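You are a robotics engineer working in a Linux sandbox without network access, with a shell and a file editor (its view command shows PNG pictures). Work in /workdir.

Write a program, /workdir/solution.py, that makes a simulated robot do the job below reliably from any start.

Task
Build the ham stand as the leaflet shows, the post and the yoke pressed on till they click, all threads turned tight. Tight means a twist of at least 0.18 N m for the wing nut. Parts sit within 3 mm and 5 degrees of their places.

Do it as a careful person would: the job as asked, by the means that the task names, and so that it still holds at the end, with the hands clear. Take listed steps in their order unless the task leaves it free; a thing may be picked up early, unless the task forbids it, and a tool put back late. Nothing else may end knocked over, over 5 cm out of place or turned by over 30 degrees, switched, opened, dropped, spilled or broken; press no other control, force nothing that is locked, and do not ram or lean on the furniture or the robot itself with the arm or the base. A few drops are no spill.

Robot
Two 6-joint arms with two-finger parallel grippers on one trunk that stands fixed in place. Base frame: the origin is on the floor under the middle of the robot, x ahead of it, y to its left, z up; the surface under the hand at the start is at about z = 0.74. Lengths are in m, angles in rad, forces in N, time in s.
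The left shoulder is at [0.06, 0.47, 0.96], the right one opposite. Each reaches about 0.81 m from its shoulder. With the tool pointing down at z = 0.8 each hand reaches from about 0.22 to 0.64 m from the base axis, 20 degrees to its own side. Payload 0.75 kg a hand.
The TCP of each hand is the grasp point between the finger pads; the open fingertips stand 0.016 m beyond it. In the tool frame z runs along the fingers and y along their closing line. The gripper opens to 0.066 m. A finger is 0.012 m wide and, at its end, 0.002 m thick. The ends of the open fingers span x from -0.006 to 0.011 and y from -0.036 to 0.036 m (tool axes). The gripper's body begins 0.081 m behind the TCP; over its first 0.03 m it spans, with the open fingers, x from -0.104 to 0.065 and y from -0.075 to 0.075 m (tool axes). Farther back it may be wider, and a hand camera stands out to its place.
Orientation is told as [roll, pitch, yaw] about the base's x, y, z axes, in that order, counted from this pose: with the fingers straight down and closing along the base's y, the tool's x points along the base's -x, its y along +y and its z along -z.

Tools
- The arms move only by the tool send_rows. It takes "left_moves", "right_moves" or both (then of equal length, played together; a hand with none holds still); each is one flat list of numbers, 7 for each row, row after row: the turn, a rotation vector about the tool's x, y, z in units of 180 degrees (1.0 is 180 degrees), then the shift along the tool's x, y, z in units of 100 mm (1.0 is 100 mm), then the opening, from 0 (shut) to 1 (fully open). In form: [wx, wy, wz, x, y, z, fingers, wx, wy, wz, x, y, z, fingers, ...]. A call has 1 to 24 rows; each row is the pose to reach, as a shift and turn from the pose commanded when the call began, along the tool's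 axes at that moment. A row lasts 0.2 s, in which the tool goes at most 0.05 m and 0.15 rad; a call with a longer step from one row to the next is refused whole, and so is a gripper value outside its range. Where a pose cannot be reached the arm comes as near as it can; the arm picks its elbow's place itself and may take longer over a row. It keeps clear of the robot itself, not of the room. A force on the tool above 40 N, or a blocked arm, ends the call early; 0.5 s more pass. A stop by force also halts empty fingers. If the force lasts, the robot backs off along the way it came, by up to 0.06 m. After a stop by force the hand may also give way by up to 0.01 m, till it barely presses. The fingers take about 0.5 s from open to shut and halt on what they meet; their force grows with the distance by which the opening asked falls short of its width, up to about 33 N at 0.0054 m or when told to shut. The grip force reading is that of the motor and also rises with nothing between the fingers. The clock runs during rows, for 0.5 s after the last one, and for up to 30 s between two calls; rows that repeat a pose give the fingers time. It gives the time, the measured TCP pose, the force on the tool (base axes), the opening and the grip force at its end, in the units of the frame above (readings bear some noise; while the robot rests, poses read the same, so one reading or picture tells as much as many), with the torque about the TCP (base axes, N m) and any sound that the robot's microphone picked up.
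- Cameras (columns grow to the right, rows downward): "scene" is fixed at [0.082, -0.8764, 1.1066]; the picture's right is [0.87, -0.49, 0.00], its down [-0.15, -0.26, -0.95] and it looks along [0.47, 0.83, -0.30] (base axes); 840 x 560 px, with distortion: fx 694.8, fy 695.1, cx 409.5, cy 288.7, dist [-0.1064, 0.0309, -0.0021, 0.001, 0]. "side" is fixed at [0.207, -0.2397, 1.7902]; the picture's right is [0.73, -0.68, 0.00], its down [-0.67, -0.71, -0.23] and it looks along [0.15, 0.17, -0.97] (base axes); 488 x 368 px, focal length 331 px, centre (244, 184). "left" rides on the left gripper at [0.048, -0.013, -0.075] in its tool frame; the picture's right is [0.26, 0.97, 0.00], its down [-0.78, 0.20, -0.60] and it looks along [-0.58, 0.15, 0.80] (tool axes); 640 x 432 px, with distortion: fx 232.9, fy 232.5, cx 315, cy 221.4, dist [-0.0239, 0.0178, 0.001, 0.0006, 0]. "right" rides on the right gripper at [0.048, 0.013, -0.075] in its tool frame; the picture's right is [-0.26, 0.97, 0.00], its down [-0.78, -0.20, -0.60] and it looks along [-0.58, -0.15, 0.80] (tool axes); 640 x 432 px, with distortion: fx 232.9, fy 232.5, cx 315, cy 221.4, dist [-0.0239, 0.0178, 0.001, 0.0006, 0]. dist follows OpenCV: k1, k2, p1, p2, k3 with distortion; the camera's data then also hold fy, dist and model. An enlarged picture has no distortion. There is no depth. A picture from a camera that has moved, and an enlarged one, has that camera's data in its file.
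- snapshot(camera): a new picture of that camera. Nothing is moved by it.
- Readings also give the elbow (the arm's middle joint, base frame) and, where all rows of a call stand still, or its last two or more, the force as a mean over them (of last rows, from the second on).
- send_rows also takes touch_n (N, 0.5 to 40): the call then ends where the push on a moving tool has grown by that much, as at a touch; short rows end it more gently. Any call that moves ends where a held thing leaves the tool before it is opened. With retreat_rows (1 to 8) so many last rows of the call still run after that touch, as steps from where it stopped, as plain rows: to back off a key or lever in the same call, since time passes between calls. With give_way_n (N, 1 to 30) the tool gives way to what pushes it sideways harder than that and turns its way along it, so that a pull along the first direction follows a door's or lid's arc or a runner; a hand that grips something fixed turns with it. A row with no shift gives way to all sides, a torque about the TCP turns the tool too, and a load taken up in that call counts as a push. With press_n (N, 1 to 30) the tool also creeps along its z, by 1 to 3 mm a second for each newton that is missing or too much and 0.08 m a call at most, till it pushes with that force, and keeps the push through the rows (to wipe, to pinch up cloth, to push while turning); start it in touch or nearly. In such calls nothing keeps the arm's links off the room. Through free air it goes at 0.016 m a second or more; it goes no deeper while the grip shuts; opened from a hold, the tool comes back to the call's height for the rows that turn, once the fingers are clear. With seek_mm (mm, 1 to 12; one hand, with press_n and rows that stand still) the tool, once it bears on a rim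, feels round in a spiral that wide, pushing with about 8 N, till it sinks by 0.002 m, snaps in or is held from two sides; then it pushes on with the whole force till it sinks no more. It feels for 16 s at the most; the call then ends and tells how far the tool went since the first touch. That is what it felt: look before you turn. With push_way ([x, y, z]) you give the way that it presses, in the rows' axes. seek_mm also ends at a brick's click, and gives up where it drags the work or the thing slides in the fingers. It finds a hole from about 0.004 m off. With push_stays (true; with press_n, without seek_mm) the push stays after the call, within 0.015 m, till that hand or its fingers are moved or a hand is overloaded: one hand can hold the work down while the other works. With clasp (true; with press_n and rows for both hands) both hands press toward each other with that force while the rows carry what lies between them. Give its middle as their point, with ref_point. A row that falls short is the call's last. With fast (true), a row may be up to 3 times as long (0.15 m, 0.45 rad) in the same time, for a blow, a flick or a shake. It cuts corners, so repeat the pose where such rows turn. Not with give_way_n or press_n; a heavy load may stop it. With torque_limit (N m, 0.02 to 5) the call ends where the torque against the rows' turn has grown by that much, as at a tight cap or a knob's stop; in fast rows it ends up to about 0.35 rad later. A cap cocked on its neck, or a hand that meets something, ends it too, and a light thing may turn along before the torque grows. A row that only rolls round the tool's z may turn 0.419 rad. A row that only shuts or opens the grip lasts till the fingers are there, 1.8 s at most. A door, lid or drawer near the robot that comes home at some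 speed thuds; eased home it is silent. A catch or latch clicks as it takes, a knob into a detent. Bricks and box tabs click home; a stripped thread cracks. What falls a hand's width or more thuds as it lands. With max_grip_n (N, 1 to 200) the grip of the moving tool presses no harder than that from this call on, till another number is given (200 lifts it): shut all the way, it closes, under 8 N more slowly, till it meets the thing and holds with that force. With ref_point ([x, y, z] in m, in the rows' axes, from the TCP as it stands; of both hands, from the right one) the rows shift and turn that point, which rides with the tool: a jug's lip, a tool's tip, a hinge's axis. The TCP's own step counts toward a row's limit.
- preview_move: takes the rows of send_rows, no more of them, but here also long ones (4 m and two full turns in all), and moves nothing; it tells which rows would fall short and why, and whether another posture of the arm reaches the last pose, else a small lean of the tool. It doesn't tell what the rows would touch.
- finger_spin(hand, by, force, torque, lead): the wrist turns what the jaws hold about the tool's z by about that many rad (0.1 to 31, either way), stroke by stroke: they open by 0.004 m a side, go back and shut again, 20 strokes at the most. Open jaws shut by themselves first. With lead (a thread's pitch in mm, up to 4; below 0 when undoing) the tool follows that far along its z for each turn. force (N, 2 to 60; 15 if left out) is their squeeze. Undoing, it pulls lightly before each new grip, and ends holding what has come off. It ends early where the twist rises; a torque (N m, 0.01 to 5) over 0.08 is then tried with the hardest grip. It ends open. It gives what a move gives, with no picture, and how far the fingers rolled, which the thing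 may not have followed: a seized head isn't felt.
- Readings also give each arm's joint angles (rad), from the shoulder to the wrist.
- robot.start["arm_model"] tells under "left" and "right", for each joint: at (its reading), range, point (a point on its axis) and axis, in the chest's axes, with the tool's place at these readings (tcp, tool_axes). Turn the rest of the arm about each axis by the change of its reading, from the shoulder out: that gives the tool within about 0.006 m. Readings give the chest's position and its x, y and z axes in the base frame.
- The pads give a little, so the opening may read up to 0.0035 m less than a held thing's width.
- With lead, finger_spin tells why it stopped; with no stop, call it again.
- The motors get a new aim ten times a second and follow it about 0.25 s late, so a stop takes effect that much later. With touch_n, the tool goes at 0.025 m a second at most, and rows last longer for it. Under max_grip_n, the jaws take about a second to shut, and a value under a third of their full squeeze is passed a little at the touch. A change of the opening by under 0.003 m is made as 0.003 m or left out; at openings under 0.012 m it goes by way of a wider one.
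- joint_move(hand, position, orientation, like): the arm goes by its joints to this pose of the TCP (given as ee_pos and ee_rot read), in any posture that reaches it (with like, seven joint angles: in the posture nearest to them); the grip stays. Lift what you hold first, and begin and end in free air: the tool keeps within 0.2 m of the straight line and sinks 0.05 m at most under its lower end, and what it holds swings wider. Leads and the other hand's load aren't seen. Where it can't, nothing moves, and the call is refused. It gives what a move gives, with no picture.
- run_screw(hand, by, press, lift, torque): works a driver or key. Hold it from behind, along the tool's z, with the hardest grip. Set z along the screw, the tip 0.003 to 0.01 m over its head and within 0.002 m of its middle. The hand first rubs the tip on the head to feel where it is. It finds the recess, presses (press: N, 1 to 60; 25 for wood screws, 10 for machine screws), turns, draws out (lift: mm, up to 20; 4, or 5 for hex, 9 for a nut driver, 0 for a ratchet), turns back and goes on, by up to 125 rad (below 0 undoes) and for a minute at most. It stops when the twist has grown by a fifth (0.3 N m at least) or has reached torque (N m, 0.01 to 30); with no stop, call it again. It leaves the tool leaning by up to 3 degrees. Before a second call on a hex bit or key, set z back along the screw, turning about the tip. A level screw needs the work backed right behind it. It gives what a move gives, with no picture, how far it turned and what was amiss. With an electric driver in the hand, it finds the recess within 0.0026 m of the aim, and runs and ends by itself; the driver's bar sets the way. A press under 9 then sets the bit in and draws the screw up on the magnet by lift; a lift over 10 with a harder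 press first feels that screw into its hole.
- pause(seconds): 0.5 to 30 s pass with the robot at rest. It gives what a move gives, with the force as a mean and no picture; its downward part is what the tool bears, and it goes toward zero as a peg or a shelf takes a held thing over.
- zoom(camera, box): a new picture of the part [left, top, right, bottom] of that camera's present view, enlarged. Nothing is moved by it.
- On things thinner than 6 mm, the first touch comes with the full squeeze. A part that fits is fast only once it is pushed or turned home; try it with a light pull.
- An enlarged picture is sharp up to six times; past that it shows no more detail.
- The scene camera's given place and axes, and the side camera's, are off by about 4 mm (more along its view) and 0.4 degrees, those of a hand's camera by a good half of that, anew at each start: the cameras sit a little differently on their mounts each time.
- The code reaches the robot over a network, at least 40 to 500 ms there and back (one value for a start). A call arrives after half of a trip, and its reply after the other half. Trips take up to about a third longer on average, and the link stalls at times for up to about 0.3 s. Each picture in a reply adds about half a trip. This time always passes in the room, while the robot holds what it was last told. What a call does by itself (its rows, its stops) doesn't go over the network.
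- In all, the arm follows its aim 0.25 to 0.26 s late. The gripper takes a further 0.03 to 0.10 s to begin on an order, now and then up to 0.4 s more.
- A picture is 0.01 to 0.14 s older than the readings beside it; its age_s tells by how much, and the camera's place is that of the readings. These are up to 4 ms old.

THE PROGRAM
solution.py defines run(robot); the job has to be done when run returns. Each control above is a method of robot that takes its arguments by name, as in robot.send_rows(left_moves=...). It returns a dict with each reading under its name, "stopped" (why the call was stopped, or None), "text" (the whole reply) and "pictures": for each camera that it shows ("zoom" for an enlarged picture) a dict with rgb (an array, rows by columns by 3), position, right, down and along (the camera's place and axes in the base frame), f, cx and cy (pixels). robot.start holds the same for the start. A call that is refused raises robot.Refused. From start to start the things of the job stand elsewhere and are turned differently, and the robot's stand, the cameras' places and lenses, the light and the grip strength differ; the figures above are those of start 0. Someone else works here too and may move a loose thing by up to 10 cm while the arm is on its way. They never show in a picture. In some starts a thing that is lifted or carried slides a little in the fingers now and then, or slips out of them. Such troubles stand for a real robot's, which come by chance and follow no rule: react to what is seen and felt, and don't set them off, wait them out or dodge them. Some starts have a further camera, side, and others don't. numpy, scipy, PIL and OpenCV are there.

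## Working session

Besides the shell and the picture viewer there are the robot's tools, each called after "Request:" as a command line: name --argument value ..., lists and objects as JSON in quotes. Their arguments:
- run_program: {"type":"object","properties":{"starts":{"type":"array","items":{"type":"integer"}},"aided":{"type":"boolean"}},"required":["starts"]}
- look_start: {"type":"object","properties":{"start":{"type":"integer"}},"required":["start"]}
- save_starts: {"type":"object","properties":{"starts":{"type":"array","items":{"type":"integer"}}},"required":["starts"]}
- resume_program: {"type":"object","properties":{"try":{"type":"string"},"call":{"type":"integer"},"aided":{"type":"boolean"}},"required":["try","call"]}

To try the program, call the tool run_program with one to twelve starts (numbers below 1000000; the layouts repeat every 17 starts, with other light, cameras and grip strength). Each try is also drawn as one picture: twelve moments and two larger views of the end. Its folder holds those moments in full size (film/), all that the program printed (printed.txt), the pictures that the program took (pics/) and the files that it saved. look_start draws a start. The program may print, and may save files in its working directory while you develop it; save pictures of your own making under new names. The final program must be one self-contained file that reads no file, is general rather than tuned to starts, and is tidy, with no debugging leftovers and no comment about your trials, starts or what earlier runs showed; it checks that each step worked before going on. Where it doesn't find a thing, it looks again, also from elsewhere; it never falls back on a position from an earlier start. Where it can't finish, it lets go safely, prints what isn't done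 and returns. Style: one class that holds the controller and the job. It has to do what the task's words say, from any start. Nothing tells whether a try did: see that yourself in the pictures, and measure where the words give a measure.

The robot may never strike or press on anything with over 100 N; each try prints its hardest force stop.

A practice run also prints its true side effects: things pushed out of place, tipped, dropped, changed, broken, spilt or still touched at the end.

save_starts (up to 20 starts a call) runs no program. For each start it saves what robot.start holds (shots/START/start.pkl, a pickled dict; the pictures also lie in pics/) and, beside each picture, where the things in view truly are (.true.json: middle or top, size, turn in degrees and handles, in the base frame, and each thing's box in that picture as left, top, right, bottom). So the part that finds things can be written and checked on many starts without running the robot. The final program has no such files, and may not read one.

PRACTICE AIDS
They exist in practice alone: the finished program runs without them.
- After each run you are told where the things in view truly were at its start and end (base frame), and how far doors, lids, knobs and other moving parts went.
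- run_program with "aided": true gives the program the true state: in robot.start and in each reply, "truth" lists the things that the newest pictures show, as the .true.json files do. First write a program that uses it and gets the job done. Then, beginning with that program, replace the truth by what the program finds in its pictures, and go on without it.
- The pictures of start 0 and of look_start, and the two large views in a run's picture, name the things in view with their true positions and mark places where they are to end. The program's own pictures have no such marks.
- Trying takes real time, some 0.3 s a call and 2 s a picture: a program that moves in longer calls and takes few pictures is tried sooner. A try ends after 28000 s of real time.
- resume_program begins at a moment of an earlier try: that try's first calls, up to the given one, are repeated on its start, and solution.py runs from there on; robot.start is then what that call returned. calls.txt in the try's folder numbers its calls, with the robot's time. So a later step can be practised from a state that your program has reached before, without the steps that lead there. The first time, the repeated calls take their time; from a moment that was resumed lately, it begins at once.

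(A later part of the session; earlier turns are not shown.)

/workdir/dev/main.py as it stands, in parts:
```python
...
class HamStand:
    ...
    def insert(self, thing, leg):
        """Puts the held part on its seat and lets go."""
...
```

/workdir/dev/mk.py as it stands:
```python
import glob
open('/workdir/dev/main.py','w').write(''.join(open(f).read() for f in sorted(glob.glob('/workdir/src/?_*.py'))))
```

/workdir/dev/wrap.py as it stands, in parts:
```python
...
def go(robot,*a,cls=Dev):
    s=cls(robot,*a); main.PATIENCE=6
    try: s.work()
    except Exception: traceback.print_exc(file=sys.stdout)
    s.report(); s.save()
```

```bash
cd /workdir; cat src/f_handle.py
```

```text
    # ------------------------------------------------------------ handling

    def station(self, arm, x, y, z, yaw, lean, roll):
        side = SIDES[arm.name]
        return shift((x, side * y, z)) @ turn(Z, -side * yaw) @ turn(Y, -lean) @ turn(X, side * roll) @ DOWN

    def retire(self, *arms):
        for arm in arms:
            T = self.station(arm, *AT_REST)
            if norm(offset(self.pose(arm.tool), T)[:3]) > 0.03:
                self.travel(arm, T, FULL_OPENING)

    def look(self, camera, *things, around=None):
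        """Measures things in one picture, enlarged around some points or around the first thing."""
        view = self.take(camera, self.corners(things[0]) if around is None else around)
        return [self.measure(view, thing) for thing in things]

    def confirm(self, arm, thing, around=None, least=SEEN):
        """Measures a thing from the hand. If it doesn't show there, it is lost or the arm is not where it seems to be."""
        scores = self.look(arm.camera, thing, *[self.board] * bool(thing.seat), around=around)
        if max(score or 0 for score in scores) < least:
            thing.found = False
            self.P[arm.at, arm.at] += np.diag(ARM_ERRORS ** 2) * (0.2 if thing is self.board else 0.02)
            raise RuntimeError(f'the {thing.name} is not where it was')

    def reach(self, thing, leg):
        """Brings the open fingers to a hold on a thing, steering by the hand's camera."""
        arm, hold = leg.arm, leg.hold
        least, thing.sought = SEEN if thing.sought or thing.seat else SURE, False

        def around():
            return apply(self.pose(thing) @ hold, box(*[(-60, 60)] * 3) * MM) if thing is self.board else None

        self.retire(*(other for other in self.arms if other is not arm and not other.leg))
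        for _ in range(2):
            target = self.pose(thing) @ hold
            self.travel(arm, backed(target, APPROACH), leg.opening)
            self.confirm(arm, thing, around(), least)
            if norm(offset(target, self.pose(thing) @ hold) / spread(15, 12)) < 1:
                break
        arm.leg = leg
        self.glide(arm, backed(self.pose(thing) @ hold, 0.02))
        self.confirm(arm, thing, around())
        self.glide(arm, backed(self.pose(thing) @ hold, 0.001), 0.005)
        for _ in range(2):
            self.look(arm.camera, thing, around=around())
            target = self.pose(thing) @ hold
            if not self.trim(arm, target, target[:3, 3], COARSE):
                break

    def grip(self, arm):
        self.set_fingers(arm, 0)
        return abs(arm.gap - arm.leg.width) < 5 * MM

    def let_go(self, arm):
        self.relax(arm)
        self.set_fingers(arm, arm.leg.opening)
        arm.held = None
        self.refresh(arm)

    def back_off(self, arm):
        arm.leg = None
        self.glide(arm, backed(self.pose(arm.tool), APPROACH), whole=False)

    def pick(self, thing, leg):
        """Takes a part and lifts it."""
        arm = leg.arm
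        if arm.held is thing:
            return
        thing.doubts[leg.index] += 2
        self.reach(thing, leg)
        if not self.grip(arm):
            self.loosen(thing, 3 * ON_SUPPORT)
            raise RuntimeError(f'the fingers missed the {thing.name}')
        thing.doubts[leg.index] -= 2
        tool = self.pose(arm.tool)
        error = offset(np.eye(4), inv(tool) @ self.pose(thing) @ leg.hold) * [1, 0, 1, 0, 1, 0]
        self.put(thing, arm.tool, tool @ nudge(np.eye(4), error) @ inv(leg.hold), IN_HAND, 1)
        arm.held = thing
        self.lift(arm, LIFT)
        self.check_hold(arm)

    def check_hold(self, arm):
        if arm.gap < arm.leg.width - 5 * MM:
            raise RuntimeError(f'the {arm.held.name} slipped out')
        if (self.look(arm.camera, arm.held)[0] or 0) < SEEN:
            self.loosen(arm.held, 8 * IN_HAND)
            self.look(arm.camera, arm.held)

    @staticmethod
    def is_askew(arm):
        return norm(offset(inv(arm.leg.hold), arm.held.T)[3:]) > ASKEW

    def setting(self, thing, leg, height):
        """The tool's pose for setting a part down; one that has turned far in the fingers is levelled in part only."""
        twist = offset(leg.goal @ inv(thing.T), leg.goal @ leg.hold)[3:]
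        T = nudge(leg.goal, np.r_[0, 0, 0, twist * (1 - ASKEW / max(norm(twist), ASKEW))])
        lowest, level = (apply(pose, thing.model.corners)[:, 2].min() for pose in (T, leg.goal))
        return raised(T, height + level - lowest) @ inv(thing.T)

    def set_down(self, thing, leg):
        """Puts the held part down on the table or on the board."""
        arm = leg.arm
        support = self.board if apply(leg.goal, thing.model.corners)[:, 2].min() > TABLE + 0.012 else None
        self.travel(arm, self.setting(thing, leg, LIFT))
        self.check_hold(arm)
        view = self.take(arm.camera)
        for other in self.things:
            if other.found and not other.fast and other is not thing:
                self.measure(view, other)
        self.glide(arm, self.setting(thing, leg, 0.008))
        self.glide(arm, self.setting(thing, leg, -0.003), 0.003)
        error = offset(leg.goal, self.pose(thing)) * [1, 1, 0, 0, 0, 1]
        self.let_go(arm)
        self.put(thing, support, nudge(leg.goal, error), ON_SUPPORT, 3)
        self.back_off(arm)
        thing.found, thing.sought = not self.lies_oddly(thing), True
        if thing.found:
            self.confirm(arm, thing)

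    def drag(self, thing, leg):
        """Draws a part along by pressing lightly on its top."""
        arm = leg.arm
        self.reach(thing, leg)
        here = self.pose(arm.tool)
        low = raised(self.pose(thing) @ leg.hold, -0.01)
        self.follow((arm, self.joints_at(arm, np.r_[between(here, low, 4), between(low, shift(leg.way) @ low, 12)])))
        self.put(thing, thing.parent, shift(leg.way) @ self.pose(thing), thing.slack, 1)
        self.back_off(arm)

    def off_seat(self, thing, goal):
        """How a part lies off its goal, in the board's axes."""
        return offset(goal, inv(self.pose(self.board)) @ self.pose(thing))

    def study(self, arm, seat):
        """Measures the held part against what it goes on."""
        place = apply(self.pose(self.board) @ seat.T, box(*[(-55, 55)] * 2, (-10, 20)) * MM)
        self.look(arm.camera, arm.held, self.board, around=np.r_[self.corners(arm.held), place])

    def over(self, arm, goal, height, aside=0):
        """The pose of the tool that has the held part at some height over its goal."""
        return self.pose(self.board) @ shift(height * UP + aside) @ goal @ inv(arm.held.T)

    def foot(self, part):
        return apply(self.pose(part), part.model.corners[:, 2].min() * UP)

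    def aim(self, arm, goal, height, aside=0):
        return self.trim(arm, self.over(arm, goal, height, aside), self.foot(arm.held), FINE)

    def bear_down(self, arm, goal, height, force):
        T = self.over(arm, goal, height)
        self.push(arm, T, force, (T @ arm.held.T)[:3, 3])

    def height_over(self, arm, seat, goal):
        self.study(arm, seat)
        return self.off_seat(arm.held, goal)[Z]

    def peck(self, arm, seat, goal, aside):
        """Lowers the held part a little, and tells whether it has begun to go on."""
        for reach in (0.0045, 0.007):
            self.circle_down(arm, self.over(arm, goal, seat.depth - reach, aside), self.foot(arm.held))
            sunk = seat.depth - self.height_over(arm, seat, goal)
            lean = np.degrees(norm(self.off_seat(arm.held, goal)[3:5]))
            if lean > 5 or not 0.001 < sunk < 0.003:
                break
        return sunk > 0.003 and lean < 12

    def start_thread(self, arm, seat, goal, aside):
        """Turns the held nut on its stud under a light push, and tells whether it then withstands a light pull."""
        self.circle_down(arm, self.over(arm, goal, seat.depth - 0.003, aside), self.foot(arm.held))
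        if self.height_over(arm, seat, goal) > seat.depth - 0.0003:
            self.bear_down(arm, goal, seat.depth - 0.002, 2)
        if self.roll(arm, STROKE + 1, 0):
            raise RuntimeError('the nut jams')
        self.lift(arm, 0.004)
        if self.height_over(arm, seat, goal) < seat.depth + 0.0005:
            return True
        self.roll(arm, -STROKE, 0)
        return False

    def engage(self, arm, seat, goal):
        """Brings the held part over its seat and tries, a little aside if need be, until it has begun to go on."""
        self.travel(arm, self.over(arm, goal, seat.depth + LIFT, seat.sideways))
        self.check_hold(arm)
        self.confirm(arm, self.board)
        self.study(arm, seat)
        self.glide(arm, self.over(arm, goal, seat.depth + 0.006, seat.sideways), 0.008)
        if seat.sideways.any():
            self.study(arm, seat)
            self.glide(arm, self.over(arm, goal, seat.depth + 0.005, 0.05 * seat.sideways), 0.005)
        for attempt in range(6):
            aside = min(attempt // 2, 1) * 0.0012 * np.array([np.cos(2.4 * attempt), np.sin(2.4 * attempt), 0])
            for _ in range(2):
                self.study(arm, seat)
                if self.is_askew(arm):
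                    raise RuntimeError(f'the {arm.held.name} has turned in the fingers')
                if not self.aim(arm, goal, seat.depth + 0.003, aside):
                    break
            if (self.start_thread if seat.fastening == 'thread' else self.peck)(arm, seat, goal, aside):
                return
            self.lift(arm, seat.depth + 0.005 - self.off_seat(arm.held, goal)[Z])
        raise RuntimeError(f'the {arm.held.name} does not go on')

    def sink(self, arm, seat, goal):
        """Pushes the held part right down, or at least down to where it has to click."""
        for force in (3, 10, 16):
            self.bear_down(arm, goal, 0, force)
            self.relax(arm)
            height = self.height_over(arm, seat, goal)
            if self.clicked if seat.fastening else height < 0.0015:
                return
        if height > (0.005 if seat.fastening else 0.0025):
            raise RuntimeError(f'the {arm.held.name} sticks on the way')

    def insert(self, thing, leg):
        """Puts the held part on its seat and lets go."""
        arm, seat, goal = leg.arm, leg.seat, inv(self.pose(self.board)) @ leg.goal
        self.clicked = False
        if seat.fastening == 'thread':
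            self.engage(arm, seat, goal @ turn(Z, self.joints_at(arm, leg.goal @ leg.hold)[5] + STROKE))
        else:
            self.engage(arm, seat, goal)
            self.sink(arm, seat, goal)
        T = self.pose(thing)
        self.let_go(arm)
        thing.seat = seat
        self.put(thing, self.board, T, ANY_WAY, 1)
        self.back_off(arm)
        if seat.fastening == 'thread':
            self.centre(thing, seat.depth - STARTED)
        elif self.clicked or not seat.fastening:
            self.settle(thing, arm.camera)

    def centre(self, thing, height):
        """Notes that a part is on its seat, at some height; only one that can swivel keeps its heading."""
        seat, turned = thing.seat, heading(thing.T)
        turned = turned if seat.play[5] > np.radians(1) else np.pi * round(turned / np.pi)
        self.put(thing, self.board, self.pose(self.board) @ raised(seat.T, height) @ turn(Z, turned), seat.play, 1)

    def check_seat(self, thing, camera):
        """Makes sure that a part is at its place; one that is not has to be put on again."""
        self.set_fast(thing, False)
        score = self.look(camera, self.board, thing, around=self.corners(thing))[1] or 0
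        if score < SEEN and not self.find_on_seat(camera, thing):
            thing.found = False
            raise RuntimeError(f'the {thing.name} does not show at its place')
        errors = np.array([self.off_seat(thing, thing.seat.T @ S) for S in PARTS[thing.name].symmetries])
        errors[:, 5] *= thing.name not in ('ring', 'nut')
        if abs(errors / spread(2.5, 3.5)).max(1).min() > 1:
            thing.seat = thing.seat if thing.seat.fastening else None
            raise RuntimeError(f'the {thing.name} sits askew')
        self.set_fast(thing, True)

    def set_fast(self, thing, fast):
        thing.fast = fast
        self.assembly = joined([(self.board.model, UPRIGHT)] + [(part.model, part.T) for part in self.things if part.fast])

    def settle(self, thing, camera):
        """Notes that a part is home, on the strength of its click or else of a look."""
        self.centre(thing, 0)
        if self.clicked and thing.seat.fastening == 'click':
            self.set_fast(thing, True)
        else:
            self.check_seat(thing, camera)

    def press_home(self, thing):
        """Presses on a part's top with the shut fingers, harder and harder, until it clicks."""
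        leg = self.fastening_hold(thing, 0.0)
        arm, self.clicked = leg.arm, False
        self.reach(thing, leg)
        tip = apply(self.pose(arm.tool), FINGER_END * MM)
        self.push(arm, raised(self.pose(thing) @ leg.hold, -0.003), 3, tip)
        for force in (14, 20, 26, 30, 33, 33):
            if not self.clicked:
                self.press(arm, force, tip)
        self.relax(arm)
        self.back_off(arm)
        self.settle(thing, arm.camera if self.clicked else self.camera_on(thing))

    def twist(self, arm):
        return self.reply[arm.name + '_ft_torque'][Z]

    def tighten(self, nut):
        """Runs a nut down by half turns of its hub; when it gets hard to turn, goes on in small steps till it is tight."""
        leg = self.fastening_hold(nut, CLEAR_OF_WINGS)
        arm, friction = leg.arm, []
        self.reach(nut, leg)
        for _ in range(18):
            self.set_fingers(arm, 0)
            if abs(arm.gap - ON_HUB) > 2.5 * MM:
                self.loosen(nut, 3 * nut.slack)
                raise RuntimeError('the fingers missed the nut')
            before, tight = arm.q[5], False
            stopped = self.roll(arm, STROKE, 0, torque_limit=0.15)
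            if not stopped:
                friction.append(self.twist(arm))
            while stopped and not tight and arm.command[5] < STROKE + 1 and arm.gap > 0.01:
                self.roll(arm, arm.command[5] + 0.025, 0)
                tight = self.twist(arm) > TIGHT + np.median(friction or [0.2])
            turned, after = (arm.q[5] - before) * (arm.gap > 0.01), arm.q[5]
            nut.T = nut.T @ turn(Z, -turned)
            self.centre(nut, max(0, self.off_seat(nut, nut.seat.T)[Z] - PITCH * turned / (2 * np.pi)))
            if stopped:
                self.set_fingers(arm, CLEAR_OF_WINGS)
                self.anchor(arm)
            if tight and self.off_seat(nut, nut.seat.T)[Z] < 0.002:
                self.back_off(arm)
                self.find_on_seat(arm.camera, nut)
                self.settle(nut, arm.camera)
                return
            self.roll(arm, after - np.pi * (after > 0), CLEAR_OF_WINGS)
            around = apply(self.pose(nut), box(*[(-50, 50)] * 3) * MM)
            if (self.look(arm.camera, self.board, nut, around=around)[1] or 0) < SURE:
                if not self.find_on_seat(arm.camera, nut):
                    nut.found = False
                    raise RuntimeError('the nut does not show on its stud')
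            T = min(self.pose(nut) @ nut.seat.holds, key=lambda T: abs(self.joints_at(arm, T)[5] + STROKE))
            if abs(self.joints_at(arm, T)[5] - arm.q[5]) > 0.3:
                self.roll(arm, self.joints_at(arm, T)[5], CLEAR_OF_WINGS)
            self.trim(arm, T, T[:3, 3], spread((1.2, 1.2, 1.5), (2, 2, 10)))
        raise RuntimeError('the nut does not get tight')

    def slide(self, path):
        """Slides the board along a path by those of its handles that are within reach."""
        handles = [handle for handle in self.handles_for(path, self.room(self.board)) if handle.cost < np.inf]
        for handle in handles:
            self.reach(self.board, handle)
        for handle in handles:
            if not self.grip(handle.arm):
                raise RuntimeError('the fingers missed the board')
        start = self.pose(self.board)
        moves = between(start, path[-1], int(norm((path[-1] - start)[:3, 3]) / 0.008) + 3) @ inv(start)
        tools = [self.pose(handle.arm.tool) for handle in handles]
        try:
            self.follow(*((handle.arm, self.joints_at(handle.arm, moves @ T)) for handle, T in zip(handles, tools)))
        finally:
            handle, T = max(zip(handles, tools), key=lambda pair: pair[0].arm.gap)
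            moved = self.pose(handle.arm.tool) @ inv(T) @ start
            self.put(self.board, None, nudge(start, offset(start, moved) * [1, 1, 0, 0, 0, 1]), ON_SUPPORT, 4)
        for handle in handles:
            self.let_go(handle.arm)
        for handle in handles:
            self.back_off(handle.arm)
            self.confirm(handle.arm, self.board)
```

```bash
cd /workdir; cat src/g_job.py
```

```text
    # ------------------------------------------------------------ the job

    def survey(self):
        """Looks the table over with both hands, twice, as the first round mainly serves to calibrate them."""
        for arm in self.arms:
            self.anchor(arm)
        self.follow(*((arm, [self.joints_at(arm, self.station(arm, *AT_REST))]) for arm in self.arms))
        self.search(self.take(self.cameras['scene']), self.board)
        for views in (VIEWS[:3], VIEWS):
            self.unknown[:] = True
            for arm in self.arms:
                for view in views:
                    self.follow((arm, [self.joints_at(arm, self.station(arm, *view))]))
                    if arm.sightings < 2:
                        self.measure_fingers(arm)
                    self.review(arm.camera)
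                self.follow((arm, [self.joints_at(arm, self.station(arm, *AT_REST))]))
            self.review(self.cameras['scene'])
        self.surveyed = True

    def viewpoints(self, place):
        """Leads the free hands to one viewpoint after another, beginning with those that look at a place."""
        views = [(arm, self.station(arm, *view)) for arm in self.arms if not arm.held for view in VIEWS + MORE_VIEWS]
        for arm, T in sorted(views, key=lambda view: norm(apply(view[1], (-0.03, 0, 0.28))[:2] - place[:2])):
            if self.crowding(arm, T[None], FULL_OPENING, self.room(), 0.01)[0] < np.inf:
                self.retire(*(other for other in self.arms if other is not arm and not other.held))
                self.travel(arm, T, FULL_OPENING)
                yield arm.camera

    def find(self, thing):
        """Looks for a lost thing from where the nearer hand is, and then from elsewhere, till it shows well or twice.

        A part that lies on top of the place where it was is moved away first.
        """
        place, thing.sought = apply(self.pose(thing), thing.model.centre), True
        for other in self.loose_parts() if thing.parent is None and thing is not self.board and self.board.found else ():
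            if other.found and heights_of(*solids_at(other.model, self.pose(other)))[cells_of(place)] > place[Z]:
                return self.park(other, footprint(self.corners(thing)))
        nearer = min(self.arms, key=lambda arm: norm(self.pose(arm.tool)[:3, 3] - place))
        first = self.cameras['scene'] if thing is self.board or nearer.held else nearer.camera
        for camera in itertools.chain([first], self.viewpoints(place), [self.cameras['scene']]):
            least = PROVEN if thing.found or thing.seat or thing is self.board else SURE
            self.review(camera)
            score = self.look(camera, thing)[0] if thing.found else 0
            if score is not None and score > least:
                return
            if score is not None and camera.arm and thing is not self.board:
                self.scan(camera, thing, place)
        thing.found = False
        raise RuntimeError(f'the {thing.name} is nowhere to be seen')

    def carry(self, thing, plan):
        """Takes the leg that a plan gives for a part. If another part is in the way, that one is moved instead."""
        leg, place = plan(self.room(thing)), apply(self.pose(thing), thing.model.centre)
        if not leg and (self.holder(thing) or self.lies_oddly(thing)):
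            leg = self.to_free_place(thing, self.room(thing), NOWHERE) or self.to_tip_over(thing, self.room(thing))
        for other in sorted(self.loose_parts(), key=lambda other: norm(self.pose(other)[:3, 3] - place)):
            hope = not leg and other is not thing and not self.holder(thing) and plan(self.room(thing, other))
            if hope:
                needed = footprint(self.corners(thing), apply(hope.goal, thing.model.corners))
                leg = self.to_free_place(other, self.room(other), grown(needed, 0.04))
        if leg:
            self.pick(leg.thing, leg)
            (self.insert if leg.seat else self.set_down)(leg.thing, leg)
            return
        if not self.held_parts() and (leg := self.drag_for(thing)):
            self.drag(thing, leg)
        thing.found = bool(self.holder(thing))
        raise RuntimeError(f'no grasp takes the {thing.name} to where it is needed')

    def park(self, thing, area=NOWHERE, planned=()):
        self.carry(thing, lambda room: self.to_free_place(thing, room, area, planned))

    def bring_board_near(self):
        """Takes one step towards having the board within easy reach. Tells whether any was needed."""
        sweep = stage = self.work_place()
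        if not sweep:
            return False
        pin, wall = (handle.cost < np.inf for handle in self.handles_for(sweep.path))
        if not (pin and wall):
            stage = self.sweep(sweep.path[0] @ shift((0.06 if pin else -0.06, 0, 0)), self.room())
        in_way = self.held_parts() + stage.in_way
        if in_way:
            self.park(in_way[0], sweep.area | stage.area)
        else:
            self.slide(stage.path)
        return True

    def fetch_early(self):
        """Moves a part that the post would cut off from the hands. Tells whether there was one."""
        seats = self.open_seats()
        for thing in self.loose_parts():
            last = max(k for k, seat in enumerate(seats) if seat.kind == thing.name)
            if last and not self.to_seat(thing, seats[last], self.room(*self.loose_parts(), planned=seats[:last])):
                self.park(thing, planned=seats[:last])
                return True
        return False

    def mount(self, seat):
        """Takes one leg of a part's way to its seat."""
        fitting = [thing for thing in self.loose_parts() if thing.name == seat.kind]
        thing = max(fitting, key=lambda thing: bool(self.holder(thing)))
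        self.carry(thing, lambda room: self.to_seat(thing, seat, room))

    def secure(self, thing):
        """Finishes the step of a part that has been put on."""
        if thing.seat.fastening == 'click':
            self.press_home(thing)
        elif thing.seat.fastening == 'thread':
            self.tighten(thing)
        else:
            self.check_seat(thing, self.camera_on(thing))

    def camera_on(self, thing):
        return next(self.viewpoints(self.pose(thing)[:3, 3]), self.cameras['scene'])

    def inspect(self):
        """Looks whether the parts that merely sit in their places still do, and takes the hands away."""
        for thing in self.things:
            if thing.name in ('cradle', 'brace'):
                self.check_seat(thing, self.camera_on(thing))
        self.retire(*self.arms)

    def note_loss(self, arm):
        """Notes that a part has slipped out; if that was over its seat, it is first sought there."""
        thing, arm.held = arm.held, None
        self.put(thing, self.board, self.pose(thing), ON_SUPPORT, 1)
        thing.seat = seat = arm.leg.seat
        if self.is_seated(thing, self.pose(thing)):
            self.centre(thing, (seat.depth - STARTED) * (seat.fastening == 'thread'))
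        else:
            thing.seat = None
        thing.found = False

    def recover(self):
        """Gets the hands back into free air after a mishap."""
        for arm in self.arms:
            self.anchor(arm)
            if arm.held and arm.gap < arm.leg.width - 5 * MM:
                self.note_loss(arm)
            if arm.held:
                arm.held.doubts[arm.leg.index] += 3
                self.lift(arm, LIFT)
            elif arm.leg:
                self.let_go(arm)
                self.back_off(arm)

    def held_parts(self):
        return [arm.held for arm in self.arms if arm.held]

    def loose_parts(self):
        return [thing for thing in self.things[1:] if not thing.seat]

    def open_seats(self):
        return [seat for seat in SEATS if not any(thing.seat is seat and thing.fast for thing in self.things)]

    def step(self):
        """Does the next thing that is to be done. Tells whether the job is finished."""
        missing = [thing for thing in self.things if not thing.found]
        unsettled = [thing for thing in self.things if thing.seat and not thing.fast]
        seats, held = self.open_seats(), self.held_parts()
        if not self.surveyed:
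            self.survey()
        elif missing:
            self.find(missing[0])
        elif held and (unsettled or held[0].name != seats[0].kind or self.is_askew(self.holder(held[0]))):
            self.park(held[0])
        elif unsettled:
            self.secure(unsettled[0])
        elif not seats:
            self.inspect()
            return True
        elif not (seats == SEATS and self.bring_board_near() or seats[0].kind == 'post' and not held and self.fetch_early()):
            self.mount(seats[0])
        return False

    def give_up(self):
        """Puts down what is held and takes the hands away, as far as that still works."""
        steps = [self.recover, *(lambda arm=arm: arm.held and self.park(arm.held) for arm in self.arms),
                 lambda: self.retire(*self.arms)]
        for step in steps:
            try:
                step()
            except (RuntimeError, ValueError, self.robot.Refused) as trouble:
                print('While stopping:', trouble)
        print('Not done:', ', '.join(seat.kind for seat in self.open_seats()) or 'the last check')

    def work(self):
        """Goes on step by step; each part may meet with a few mishaps."""
        mishaps, shaken = [], False
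        for _ in range(120):
            try:
                if shaken:
                    self.recover()
                shaken = False
                if self.step():
                    print('The ham stand is built.')
                    return
                self.berth = BERTH
            except (RuntimeError, ValueError, self.robot.Refused) as trouble:
                print('Mishap:', trouble)
                mishaps.append(len(self.open_seats()))
                shaken, self.berth = True, self.berth + 0.006 if 'force' in str(trouble) else BERTH
                if mishaps.count(mishaps[-1]) > PATIENCE:
                    break
        self.give_up()


def run(robot):
    HamStand(robot).work()
```

```bash
cd /workdir; cat src/c_state.py
```

```text
# ---------------------------------------------------------------- the controller

SEEN, PROVEN, SURE, PLAIN = 0.42, 0.55, 0.7, 0.8
FINEST = 0.33 * MM
APPROACH, LIFT, BERTH, CIRCLING = 0.055, 0.03, 0.008, 0.002
RISES = (0.04, 0.09, 0.14, 0.2, 0.27)
SLANTS = [(0, 0), (0.15, 0), (0.35, 0), (0.2, 0.2), (0.2, -0.2), (0.02, 0.15), (0.02, -0.15)]
ASKEW = np.radians(18)
PATIENCE = 7
WANDER = np.array([1.5, 1.5, 2, 3, 3, 3]) * 1e-3
ARM_ERRORS = np.r_[np.radians([1.2, 1.2, 1.2, 3.5, 1.2, 3.5]), np.radians([0, 0.15, 0.3, 0.4, 0.4, 0]), WANDER]
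ON_SUPPORT = spread((1, 1, 0.001), (0.001, 0.001, 1.5))
IN_HAND = spread((1, 0.2, 1), (0.6, 2, 0.6))
ANY_WAY, LEANING = spread(1, 2), spread(0.6, 0.8)
COARSE, FINE = spread((1.5, 1.5, 1), 2), spread((0.5, 0.5, 1), 0.8)

# Poses of the left hand, mirrored for the right: place, turn towards the middle, lean ahead and lean aside.
AT_REST = (0.3, 0.42, 1.03, 0, 0, 0)
VIEWS = [(0.27, 0.36, 1.04, 0, 0.2, 0), (0.27, 0.1, 1.04, 0.2, 0.2, 0), (0.45, 0.1, 1.03, 0.2, 0.25, 0),
         (0.48, 0.38, 1.03, 0, 0.25, 0)]
MORE_VIEWS = [(0.27, 0.23, 1.06, 0, 0.3, 0), (0.38, 0.22, 1.06, 0, 0.2, 0), (0.28, 0.0, 1.04, 0.4, 0.3, 0),
              (0.5, 0.24, 1.05, 0, 0.35, 0), (0.36, 0.5, 1.05, 0, 0.2, 0), (0.52, 0.46, 1.02, 1.3, 0.3, 0)]


class HamStand:
    """The robot's picture of the scene, its moves and the job."""

    def __init__(self, robot):
        self.robot, self.reply, self.clicked, self.surveyed = robot, robot.start, False, False
        self.nodes, self.P, self.cameras = [], np.zeros((0, 0)), {}
        self.arms = [self.add_arm(name) for name in SIDES]
        for name in ('side', 'scene'):
            if name in robot.start['pictures']:
                self.add_camera(name, None, spread((3.5, 3.5, 7), 0.3))
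        self.things = [self.add_thing(kind) for kind in [*SHAPES, 'nut']]
        self.board = self.things[0]
        self.assembly = self.board.model
        self.unknown, self.berth = np.ones(VOXELS.shape[:3], bool), BERTH

    # ------------------------------------------------------------ a tree of frames under one Kalman filter

    def add_node(self, name, parent, T, deviations, **more):
        first = len(self.P)
        self.P = np.pad(self.P, (0, len(deviations)))
        self.P[first:, first:] = np.diag(np.square(deviations))
        node = Bag(name=name, parent=parent, T=T, at=slice(first, len(self.P)), basis=np.eye(6), errors=None, **more)
        self.nodes.append(node)
        return node

    def add_arm(self, name):
        """An arm's errors are, for each joint, an offset, a sag under torque and a part that wanders with posture."""
        shoulder = shift(np.add(self.robot.start['chest position'], (0.06, 0.47 * SIDES[name], 0)))
        base = self.add_node(name + ' shoulder', None, shoulder, spread(2, 0.3))
        arm = self.add_node(name, base, np.eye(4), ARM_ERRORS, shoulder=shoulder, held=None, leg=None, command=None,
                            sightings=0, opening=1.0, gap=self.robot.start[name + '_finger_gap'])
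        arm.errors, arm.q = np.zeros(18), self.joints_in(self.robot.start, arm)
        arm.tool = self.add_node(name + ' tool', arm, shift(FINGERS_OFF_AXIS), spread((0.5, 0.5, 1), 0.3))
        self.refresh(arm)
        arm.camera = self.add_camera(name, arm, spread((1.8, 1.8, 4), 0.2))
        return arm

    def add_camera(self, name, arm, deviations):
        lens = view_of(self.robot.start['pictures'][name])
        T = inv(self.pose(arm.tool)) @ lens.T if arm else lens.T
        self.cameras[name] = self.add_node(name, arm.tool if arm else None, T, deviations, lens=lens, arm=arm)
        return self.cameras[name]

    def add_thing(self, kind):
        return self.add_node(kind, None, np.eye(4), ANY_WAY, model=edge_model(*SHAPES[kind]), found=False, seat=None,
                             fast=False, sought=False, slack=ON_SUPPORT, doubts=np.zeros((2, 1000)))

    @staticmethod
    def joints_in(reply, arm):
        mirror = -SIDES[arm.name]
        return np.delete(reply[arm.name + '_joint angles'], 2) * [mirror, 1, 1, mirror, 1, mirror]

    @staticmethod
    def load_of(arm):
        return PARTS[arm.held.name].mass if arm.held else 0.0

    def refresh(self, arm):
        torque = mechanics(arm.q, self.load_of(arm))[1]
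        weights = np.c_[np.eye(6), np.diag(torque), np.eye(6)]
        arm.slip = weights @ arm.errors
        arm.T = tool_of(arm.q + arm.slip)
        arm.basis = np.kron(np.eye(2), arm.T[:3, :3].T) @ mechanics(arm.q + arm.slip)[0] @ weights

    def sense(self, arm, q):
        """Takes in new joint readings; the wandering errors are the less certain the farther the joints went."""
        moved = abs(q - arm.q)
        kept, wander = np.exp(-moved.sum() / 1.5), np.arange(arm.at.stop - 6, arm.at.stop)
        arm.errors[12:] *= kept
        self.P[wander] *= kept
        self.P[:, wander] *= kept
        self.P[wander, wander] += (1 - kept ** 2) * WANDER ** 2 + 0.2 * np.minimum(moved, 0.0015) ** 2
        arm.q = q
        self.refresh(arm)

    def note(self, reply):
        self.reply = reply
        self.clicked |= any(sound in str(reply.get('heard')) for sound in ('snap', 'click'))
        for arm in self.arms:
            arm.gap = reply[arm.name + '_finger_gap']
            self.sense(arm, self.joints_in(reply, arm))
        return reply

    def pose(self, node):
        return self.pose(node.parent) @ node.T if node.parent else node.T

    def sensitivity(self, node, viewer, point):
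        """How a point of a node moves, as another node sees it, with the filter's state."""
        A = np.zeros((6, len(self.P)))
        for link, sign in ((node, 1), (viewer, -1)):
            while link:
                A[:, link.at] += sign * carry_over(self.pose(link), point) @ link.basis
                link = link.parent
        return A

    def update(self, A, fit):
        """Takes in a fit; as the filter is linear, no single one may shrink the uncertainty more than tenfold."""
        PA = self.P @ A.T
        gain = PA @ inv(np.eye(6) + 1.01 * fit.information @ A @ PA)
        change = gain @ fit.pull
        self.P -= gain @ fit.information @ PA.T
        self.P = (self.P + self.P.T) / 2
        for node in self.nodes:
            if node.errors is None:
                node.T = node.T @ nudge(np.eye(4), change[node.at])
            else:
                node.errors += change[node.at]
                self.refresh(node)

    def loosen(self, thing, deviations):
        """Grants that a thing may have moved about its middle; the deviations are in the axes of what bears it."""
        A = inv(carry_over(thing.T, apply(thing.T, thing.model.centre))) * deviations
        self.P[thing.at, thing.at] += A @ A.T

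    def put(self, thing, parent, T, slack, amount):
        """Notes that a thing now is at T, on the table, on another thing or in a hand, and which ways it can move."""
        thing.parent, thing.T = parent, inv(self.pose(parent)) @ T if parent else T
        thing.found, thing.slack = True, slack
        self.P[thing.at], self.P[:, thing.at] = 0, 0
        self.loosen(thing, amount * slack + spread(0.1, 0.1))

    # ------------------------------------------------------------ looking

    def take(self, camera, points=None):
        """A whole picture, or an enlarged one around some points."""
        if points is None:
            picture = self.robot.snapshot(camera=camera.name)['pictures'][camera.name]
        else:
            lens = camera.lens
            lens.T = self.pose(camera)
            pixels, depth = project(lens, points)
            pixels, least = pixels.clip(0, lens.size), max(1 / 6, lens.f * FINEST / max(np.median(depth), 0.05))
            size = lens.size * min(1, max(least, *(np.ptp(pixels, axis=0) * 1.15 + 24) / lens.size))
            corner = np.clip((pixels.min(0) + pixels.max(0) - size) / 2, 0, lens.size - size)
            part = [int(v) for v in (*corner, *(corner + size))]
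            picture = self.robot.zoom(camera=camera.name, box=part)['pictures']['zoom']
        view = view_of(picture)
        view.camera, view.T = camera, self.pose(camera)
        return view

    def corners(self, *things):
        return np.concatenate([apply(self.pose(thing), thing.model.corners) for thing in things])

    def screens(self, view, but=None):
        """What may stand in the way of a view, each as body, pose and margin."""
        screens = [(thing.model, self.pose(thing), (0.8 if self.holder(thing) else -0.3) * MM) for thing in self.things
                   if thing.found and thing is not but and not (thing.fast and but is self.board)]
        for arm in self.arms:
            T, own = self.pose(arm.tool), view.camera is arm.camera
            screens.append((body_of(finger_solids(arm.gap)), T, (0.8 if own else 4) * MM))
            if not own:
                forearm = self.pose(arm.parent) @ joint_frames(arm.q + arm.slip)[2]
                screens += [(PALM_BODY, T, 8 * MM), (FOREARM_BODY, forearm, 10 * MM)]
        return screens

    def measure(self, view, thing):
        """Fits a thing where it is expected, or else near by. Gives the score, or None if it is out of sight.

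        The board is fitted together with all that is mounted on it, and never to the edges of a held part. As its long
        edges also fit at wrong places, it has to fit well while its place is vague.
        """
        T, screens = self.pose(thing), self.screens(view, thing)
        model = self.assembly if thing is self.board else thing.model
        held = view.camera.arm and view.camera.arm.held
        view.covered = None
        if held and held is not thing:
            view.covered = cv2.dilate(silhouette(view, held.model, self.pose(held)), np.ones((5, 5)))
        A = self.sensitivity(thing, view.camera, T[:3, 3])
        covariance = A @ self.P @ A.T + np.diag(spread(0.05, 0.05) ** 2)
        fit = fit_edges(view, model, T, covariance, screens)
        if fit and fit.score < SURE:
            axes = (T @ inv(thing.T))[:3, :3]
            moves = carry_over(frame(apply(T, thing.model.centre), axes), T[:3, 3]) * 5 * thing.slack
            moved = fit_edges(view, model, T, covariance + moves @ moves.T, screens)
            if moved and moved.score > max(SEEN + 0.05, fit.score + 0.08) and moved.count > 0.7 * fit.count:
                self.loosen(thing, 5 * thing.slack)
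                fit = moved
        vague = thing is self.board and np.trace(covariance[:3, :3]) > (9 * MM) ** 2
        if not fit or fit.score < (SURE if vague else SEEN):
            return 0 if fit and fit.count > 40 else None
        self.update(A, fit)
        view.T = self.pose(view.camera)
        return fit.score

    def measure_fingers(self, arm):
        """Finds how the camera sits on the hand from the outline of the open fingers, if that shows well."""
        T, ends = self.pose(arm.tool), finger_ends(arm.gap)
        view = self.take(arm.camera, apply(T, box((-8, 25), (-45, 45), (-20, 20)) * MM))
        A = self.sensitivity(arm.tool, arm.camera, T[:3, 3])
        guesses = [shift(depth * MM * view.T[:3, Z]) @ T for depth in (0, -6, 6)]
        fit, guess = best_of((fit_edges(view, ends, guess, A @ self.P @ A.T, []), guess) for guess in guesses)
        if fit and fit.score > PLAIN:
            fit.pull += fit.information @ offset(T, guess)
            self.update(A, fit)
            arm.sightings += 1

    def blobs_like(self, view, thing):
        """Unexplained patches of a thing's colour and size, each with the best resting poses for its outline."""
        view.colours = view.colours or colours_of(view)
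        known, hands = np.ones(view.size[::-1], bool), np.zeros(view.size[::-1], bool)
        for body, T, margin in self.screens(view, thing):
            if body is not self.board.model:
                covered = cv2.dilate(silhouette(view, body, T), np.ones((5, 5))) > 0
                known, hands = known & ~covered, hands | covered & (margin > 0)
        part, board = PARTS[thing.name], np.zeros_like(known)
        if self.board.found and thing is not self.board:
            board = cv2.dilate(silhouette(view, self.board.model, self.pose(self.board)), np.ones((3, 3))) > 0
        mask = known & view.colours[part.colour] & ~(board & (part.colour == 'wood'))
        count, labels, stats, centres = cv2.connectedComponentsWithStats(
            cv2.morphologyEx(np.uint8(mask), cv2.MORPH_OPEN, np.ones((3, 3))))
        blobs, clear = [], np.pad((view.colours['table'] | board) & known | ~known & ~hands, 6)
        for k in range(1, count):
            blob = labels == k
            level = BOARD_TOP if board[blob].mean() > 0.7 else TABLE
            place = point_at(view, centres[k], level + 0.012)
            share = stats[k, cv2.CC_STAT_AREA] * (project(view, place)[1] / view.f / MM) ** 2 / part.area
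            if 0.2 < place[0] < 0.8 and abs(place[1]) < 0.62 and 0.2 < share < 3:
                away = cv2.distanceTransform(np.pad(np.uint8(~blob), 6, constant_values=1), cv2.DIST_L2, 3)
                if clear[(away > 2) & (away < 6)].mean() > (0.4 if thing is self.board else 0.7):
                    rests = [(raised(T, level), period) for T, period in part.rests + part.stands]
                    blobs.append(outline_matches(view, thing.model, rests, place, blob, known))
        return sorted((matches for matches in blobs if matches[0][0] > 0.6), key=lambda matches: -matches[0][0])

    def search(self, view, thing):
        """Seeks a missing thing in a whole picture and checks the likely places in enlarged ones."""
        if thing.seat and self.find_on_seat(view.camera, thing):
            return True
        for matches in self.blobs_like(view, thing)[:3]:
            guesses = []
            for rating, T in matches:
                if rating > matches[0][0] - 0.2 and all(norm(offset(T, other)[3:]) > 0.3 for other in guesses):
                    guesses.append(T)
            near = self.take(view.camera, apply(guesses[0], thing.model.corners))
            fits = [(self.try_guess(near, thing, T), T) for T in guesses[:8]]
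            fit, T = best_of(fits)
            rivals = [other.score for other, guess in fits if other and norm(offset(guess, T)[3:]) > 1]
            if fit and fit.score > PROVEN and not (thing is self.board and fit.score < max(rivals, default=0) + 0.04):
                self.adopt(near, thing, fit, T, ON_SUPPORT)
                view.T = near.T
                return True
        return False

    def find_on_seat(self, camera, thing):
        """Seeks a part where it was put on; on a pin or a stud it may have turned by any angle."""
        T, play = self.pose(thing), thing.seat.play
        view = self.take(camera, self.corners(thing))
        guesses = T @ ALL_ROUND[:12 if play[5] > np.radians(1) else 1]
        fit, _ = best_of((self.try_guess(view, thing, guess), guess) for guess in guesses)
        if not fit or fit.score < PROVEN:
            return False
        self.put(thing, self.board, T @ turn(Z, heading(fit.T) - heading(T)), play, 3)
        thing.found = (self.measure(view, thing) or 0) > SEEN
        return thing.found

    def scan(self, camera, thing, place):
        """Seeks a part that may have fallen near a place and lie in any way, also leaning or on other things."""
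        heights, model, spots = -grown(-self.room(thing).heights, 4 * MM), thing.model, []

        def guesses_in(view, place, reach):
            clues = clues_in(view, PARTS[thing.name].colour, self.screens(view, thing))
            return likely_poses(clues, thing, heights, place, reach)

        for rough in guesses_in(self.take(camera), place, 0.2):
            spot = apply(rough, model.centre)
            if len(spots) < 2 and all(norm(spot - other) > 0.03 for other in spots):
                spots.append(spot)
                view = self.take(camera, spot + box(*[(-0.8, 0.8)] * 3) * model.radius)
                guesses = guesses_in(view, spot, 0.03)[:5] + [rough]
                leaning, T = best_of((self.try_guess(view, thing, T, LEANING), T) for T in guesses)
                guesses = [levelled(view, thing, T, heights) for T in guesses]
                level, L = best_of((self.try_guess(view, thing, T), T) for T in guesses)
                if level and level.score + 0.1 > max(SURE, leaning.score if leaning else 0):
                    return self.adopt(view, thing, level, L, ON_SUPPORT)
                if leaning and leaning.score > SURE:
                    return self.adopt(view, thing, leaning, T, LEANING)

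    def try_guess(self, view, thing, T, slack=ON_SUPPORT):
        """Fits a thing from a pose whose outline roughly agrees with the picture; None if that ends in nonsense."""
        screens = self.screens(view, thing)
        points = edge_points(view, thing.model, T, screens, 5)
        if len(points.J) < 10:
            return None
        A = self.sensitivity(None, view.camera, T[:3, 3])
        J = points.J[:, :6] * (points.depth / view.f / (0.05 * thing.model.radius + 2.5 * MM))[:, None]
        prior = inv(A @ self.P @ A.T + np.diag((20 * slack + spread(0.3, 0.2)) ** 2)) + J.T @ J / len(J)
        fit = fit_edges(view, thing.model, T, inv(prior), screens)
        return fit if fit and (thing is self.board or self.is_seated(thing, fit.T) or self.may_lie(view, thing, fit.T)) else None

    def may_lie(self, view, thing, T):
        """Whether a part at some pose is mostly in the picture, not too steep and not inside other things."""
        part = PARTS[thing.name]
        skin = apply(T, part.skin)
        depths = [distance_to(other.model, apply(inv(self.pose(other)), skin)).min()
                  for other in self.things if other.found and other is not thing]
        return (in_picture(view, *project(view, skin)).mean() > 0.7 and min(depths, default=0) > -6 * MM
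                and norm(lean_off(thing.name, T, part.rests + part.stands + part.falls)) < np.radians(45))

    def is_seated(self, thing, T):
        """Whether a part at some pose stands on or over the seat that it was meant for."""
        if not thing.seat:
            return False
        error = (inv(self.pose(self.board) @ thing.seat.T) @ T)[:3, 3]
        return norm(error[:2]) < 0.008 and -0.008 < error[Z] < thing.seat.depth + 0.01 and T[Z, Z] > 0.96

    def adopt(self, view, thing, fit, guess, slack):
        """Notes that a missing thing has been found by a fit from some guess."""
        thing.seat = thing.seat if self.is_seated(thing, fit.T) else None
        on_board = thing.seat or apply(fit.T, thing.model.corners)[:, 2].min() > TABLE + 0.012
        self.put(thing, self.board if on_board else None, guess, slack, 20)
        self.update(self.sensitivity(thing, view.camera, guess[:3, 3]), fit)
        view.T = self.pose(view.camera)
        self.measure(view, thing)

    def review(self, camera):
        """Takes a whole picture: checks the known things, seeks the missing ones and notes where the table is free."""
        view = self.take(camera)
        for thing in self.things:
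            if thing.found and not thing.seat and not self.holder(thing):
                score = self.measure(view, thing)
                thing.found = score is None or not camera.arm or score > (PROVEN if thing is self.board else SEEN)
            if not thing.found and (self.board.found or thing is self.board):
                self.search(view, thing)
        view.T = self.pose(camera)
        pixels, depth = project(view, VOXELS)
        inside = in_picture(view, pixels, depth)
        pixels = tuple(np.rint(pixels[inside]).astype(int).T[::-1])
        free = (view.colours or colours_of(view))['table'][pixels]
        for thing in self.things:
            if thing.found and camera.arm and not self.holder(thing):
                beside = grown(footprint(self.corners(thing)), 0.04)[cells_of(VOXELS[inside])]
                free |= cv2.dilate(silhouette(view, thing.model, self.pose(thing)), np.ones((5, 5)))[pixels] & beside > 0
        self.unknown[inside] &= ~free
```

```bash
cd /workdir; python3 dev/mk.py; ls runs/040_start194*/state3[89]*.pkl runs/040_start190*/state4[789]*.pkl runs/040_start186*/state1[012]*.pkl; cat dev/lg.sh; bash dev/lg.sh 040_start194 380 400 'follow|trim' 170 | tail -30
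```

```text
runs/040_start186/state100.pkl
runs/040_start186/state110.pkl
runs/040_start186/state113.pkl
runs/040_start186/state118.pkl
runs/040_start186/state120.pkl
runs/040_start186/state122.pkl
runs/040_start186/state123.pkl
runs/040_start186/state128.pkl
runs/040_start190/state473.pkl
runs/040_start190/state478.pkl
runs/040_start190/state479.pkl
runs/040_start190/state485.pkl
runs/040_start190/state487.pkl
runs/040_start190/state489.pkl
runs/040_start190/state491.pkl
runs/040_start190/state493.pkl
runs/040_start190/state495.pkl
runs/040_start190/state499.pkl
runs/040_start194/state381.pkl
runs/040_start194/state384.pkl
runs/040_start194/state389.pkl
runs/040_start194/state390.pkl
runs/040_start194/state392.pkl
runs/040_start194/state394.pkl
runs/040_start194/state395.pkl
runs/040_start194/state397.pkl
runs/040_start194/state399.pkl
#!/bin/bash
# usage: lg.sh run from to [regex to drop]
awk -v a=$2 -v b=$3 '{n=substr($1,2)+0} n>=a && n<=b' /workdir/runs/$1*/log.txt | grep -vE "] thing |] arm |blobs|guess|${4:-zzzz}" | sed -E 's/ r[0-9]+\]/]/; s/ +/ /g; s/\[ /[/g; s/-0\. /0 /g; s/np\.float64//g' | cut -c1-${5:-170}
[381 699s] v381 right yoke 0.30 0.69 n 332 d [-1.1 7.6 0.1 -0.1 -0.7 4.6] m2 5 MOVED
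[381 699s] > insert yoke lean 65
[382 704s] DROP yoke [0.63 -0.38 0.87] [0.83 0.56 0.05]
[383 706s] set_fingers right ask 34.5 gap 34.4 F 0.1
[384 707s] set_fingers right ask 0.0 gap 0.0 F 22.9
[384 707s] TROUBLE a move was stopped: left the tool [('step', 2083), ('mount', 2014), ('carry', 1980), ('insert', 1800), ('engage', 1761), ('travel', 1237)]
[388 711s] set_fingers right ask 51.5 gap 51.2 F 0.1
[389 713s] > find yoke
[390 713s] v390 right board 0.85 n 186 d [-1.2 -0.8 -0.4 -0.1 0.1 0.1] m2 1 
[390 713s] v390 right nut 0.80 n 29 d [0.2 -0.2 -0.6 -0.1 0 0 ] m2 2 
[390 713s] v390 right nut 0.68 0.76 n 23 d [0.4 0.1 0.1 0. 0. 0 ] m2 2 
[390 713s] > scan yoke right
[392 713s] v392 right yoke 0.71 n 355 d [0. 0. 0 0. 0 0.] m2 0 
[392 713s] adopt v392 yoke 0.71 [707. -312. 756.] up [1. 0 0.]
[392 713s] TROUBLE there is no way to move the yoke [('step', 2083), ('mount', 2014), ('carry', 1978)]
[394 726s] > find yoke
[395 726s] v395 right board 0.85 n 179 d [1.2 -0.5 -0.1 0 -0.1 -0.1] m2 6 
[395 726s] v395 right nut 0.81 n 31 d [0.4 0 -0.2 0 0. 0 ] m2 3 
[395 726s] v395 right nut 0.74 n 23 d [0.1 0. 0. 0. 0. 0 ] m2 1 
[395 726s] > scan yoke right
[397 726s] v397 right yoke 0.71 n 362 d [0. 0.1 -0.1 0. 0 0. ] m2 0 
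[397 726s] adopt v397 yoke 0.71 [706. -313. 756.] up [1. 0 0.]
[397 726s] TROUBLE there is no way to move the yoke [('step', 2083), ('mount', 2014), ('carry', 1978)]
[399 738s] > find yoke
[400 738s] v400 right board 0.84 n 183 d [-0.6 0.1 0.4 0. 0.1 0. ] m2 3 
[400 738s] v400 right nut 0.86 n 26 d [0.1 0. 0 0. 0 0 ] m2 1 
[400 738s] v400 right nut 0.77 n 22 d [0. 0. 0.1 0. 0. 0 ] m2 1 
[400 738s] > scan yoke right
```

```bash
cd /workdir; cat > solution.py <<'E'
import sys; sys.path.insert(0,'/workdir/dev')
import wrap
def run(robot): wrap.go(robot,'040_start194',392)
E
ls -d runs/040_start194*
```

```text
runs/040_start194
```

Request:
resume_program --try "040_start194" --call 392

```text
start 194: the program ran to its end; ended at 1362 s after 347 calls; force stops 0; side effects: none; picture: runs/041_start194/film.png
truly, at the start (base frame, m): ham stand board middle [0.588, -0.108, 0.764], turned -83.0 degrees; glide ring middle [0.537, 0.186, 0.744], turned 70.0 degrees; swivel cradle middle [0.402, 0.114, 0.76], turned 158.0 degrees; wooden brace middle [0.415, -0.047, 0.749], turned -87.0 degrees; clamp bar middle [0.387, -0.368, 0.747], turned -33.0 degrees; wooden post middle [0.397, -0.185, 0.754], turned -82.0 degrees; hoof yoke middle [0.677, -0.412, 0.756], turned -88.0 degrees; wing nut middle [0.419, 0.2, 0.751], turned 175.0 degrees; wing nut middle [0.414, 0.326, 0.751], turned 163.0 degrees; folded blue t-shirt middle [0.45, 0.475, 0.771], turned -89.0 degrees
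truly, at the end (base frame, m): ham stand board middle [0.465, -0.137, 0.764], turned -84.0 degrees; glide ring middle [0.455, -0.047, 0.772], turned 135.0 degrees; swivel cradle middle [0.455, -0.047, 0.797], turned 95.0 degrees; wooden brace middle [0.475, -0.233, 0.798], turned -84.0 degrees; clamp bar middle [0.479, -0.277, 0.965], turned -84.0 degrees; wooden post middle [0.48, -0.276, 0.836], turned -83.0 degrees; hoof yoke middle [0.48, -0.276, 0.944], turned 96.0 degrees; wing nut middle [0.438, -0.28, 0.984], turned 113.0 degrees; wing nut middle [0.521, -0.271, 0.984], turned 76.0 degrees; folded blue t-shirt middle [0.45, 0.475, 0.771], turned -89.0 degrees; sealing ring middle [0.425, -0.54, 0.76], turned 90.0 degrees; folded white t-shirt middle [0.46, 0.48, 0.75], turned -91.0 degrees; star disc middle [0.51, -0.54, 0.761], turned 90.0 degrees; disc board middle [0.51, -0.54, 0.749], turned -90.0 degrees; handle knob middle [0.415, -0.67, 0.749], turned 90.0 degrees; ribbon disc middle [0.595, -0.54, 0.761], turned 90.0 degrees
Mishap: no grasp takes the yoke to where it is needed
The ham stand is built.
```

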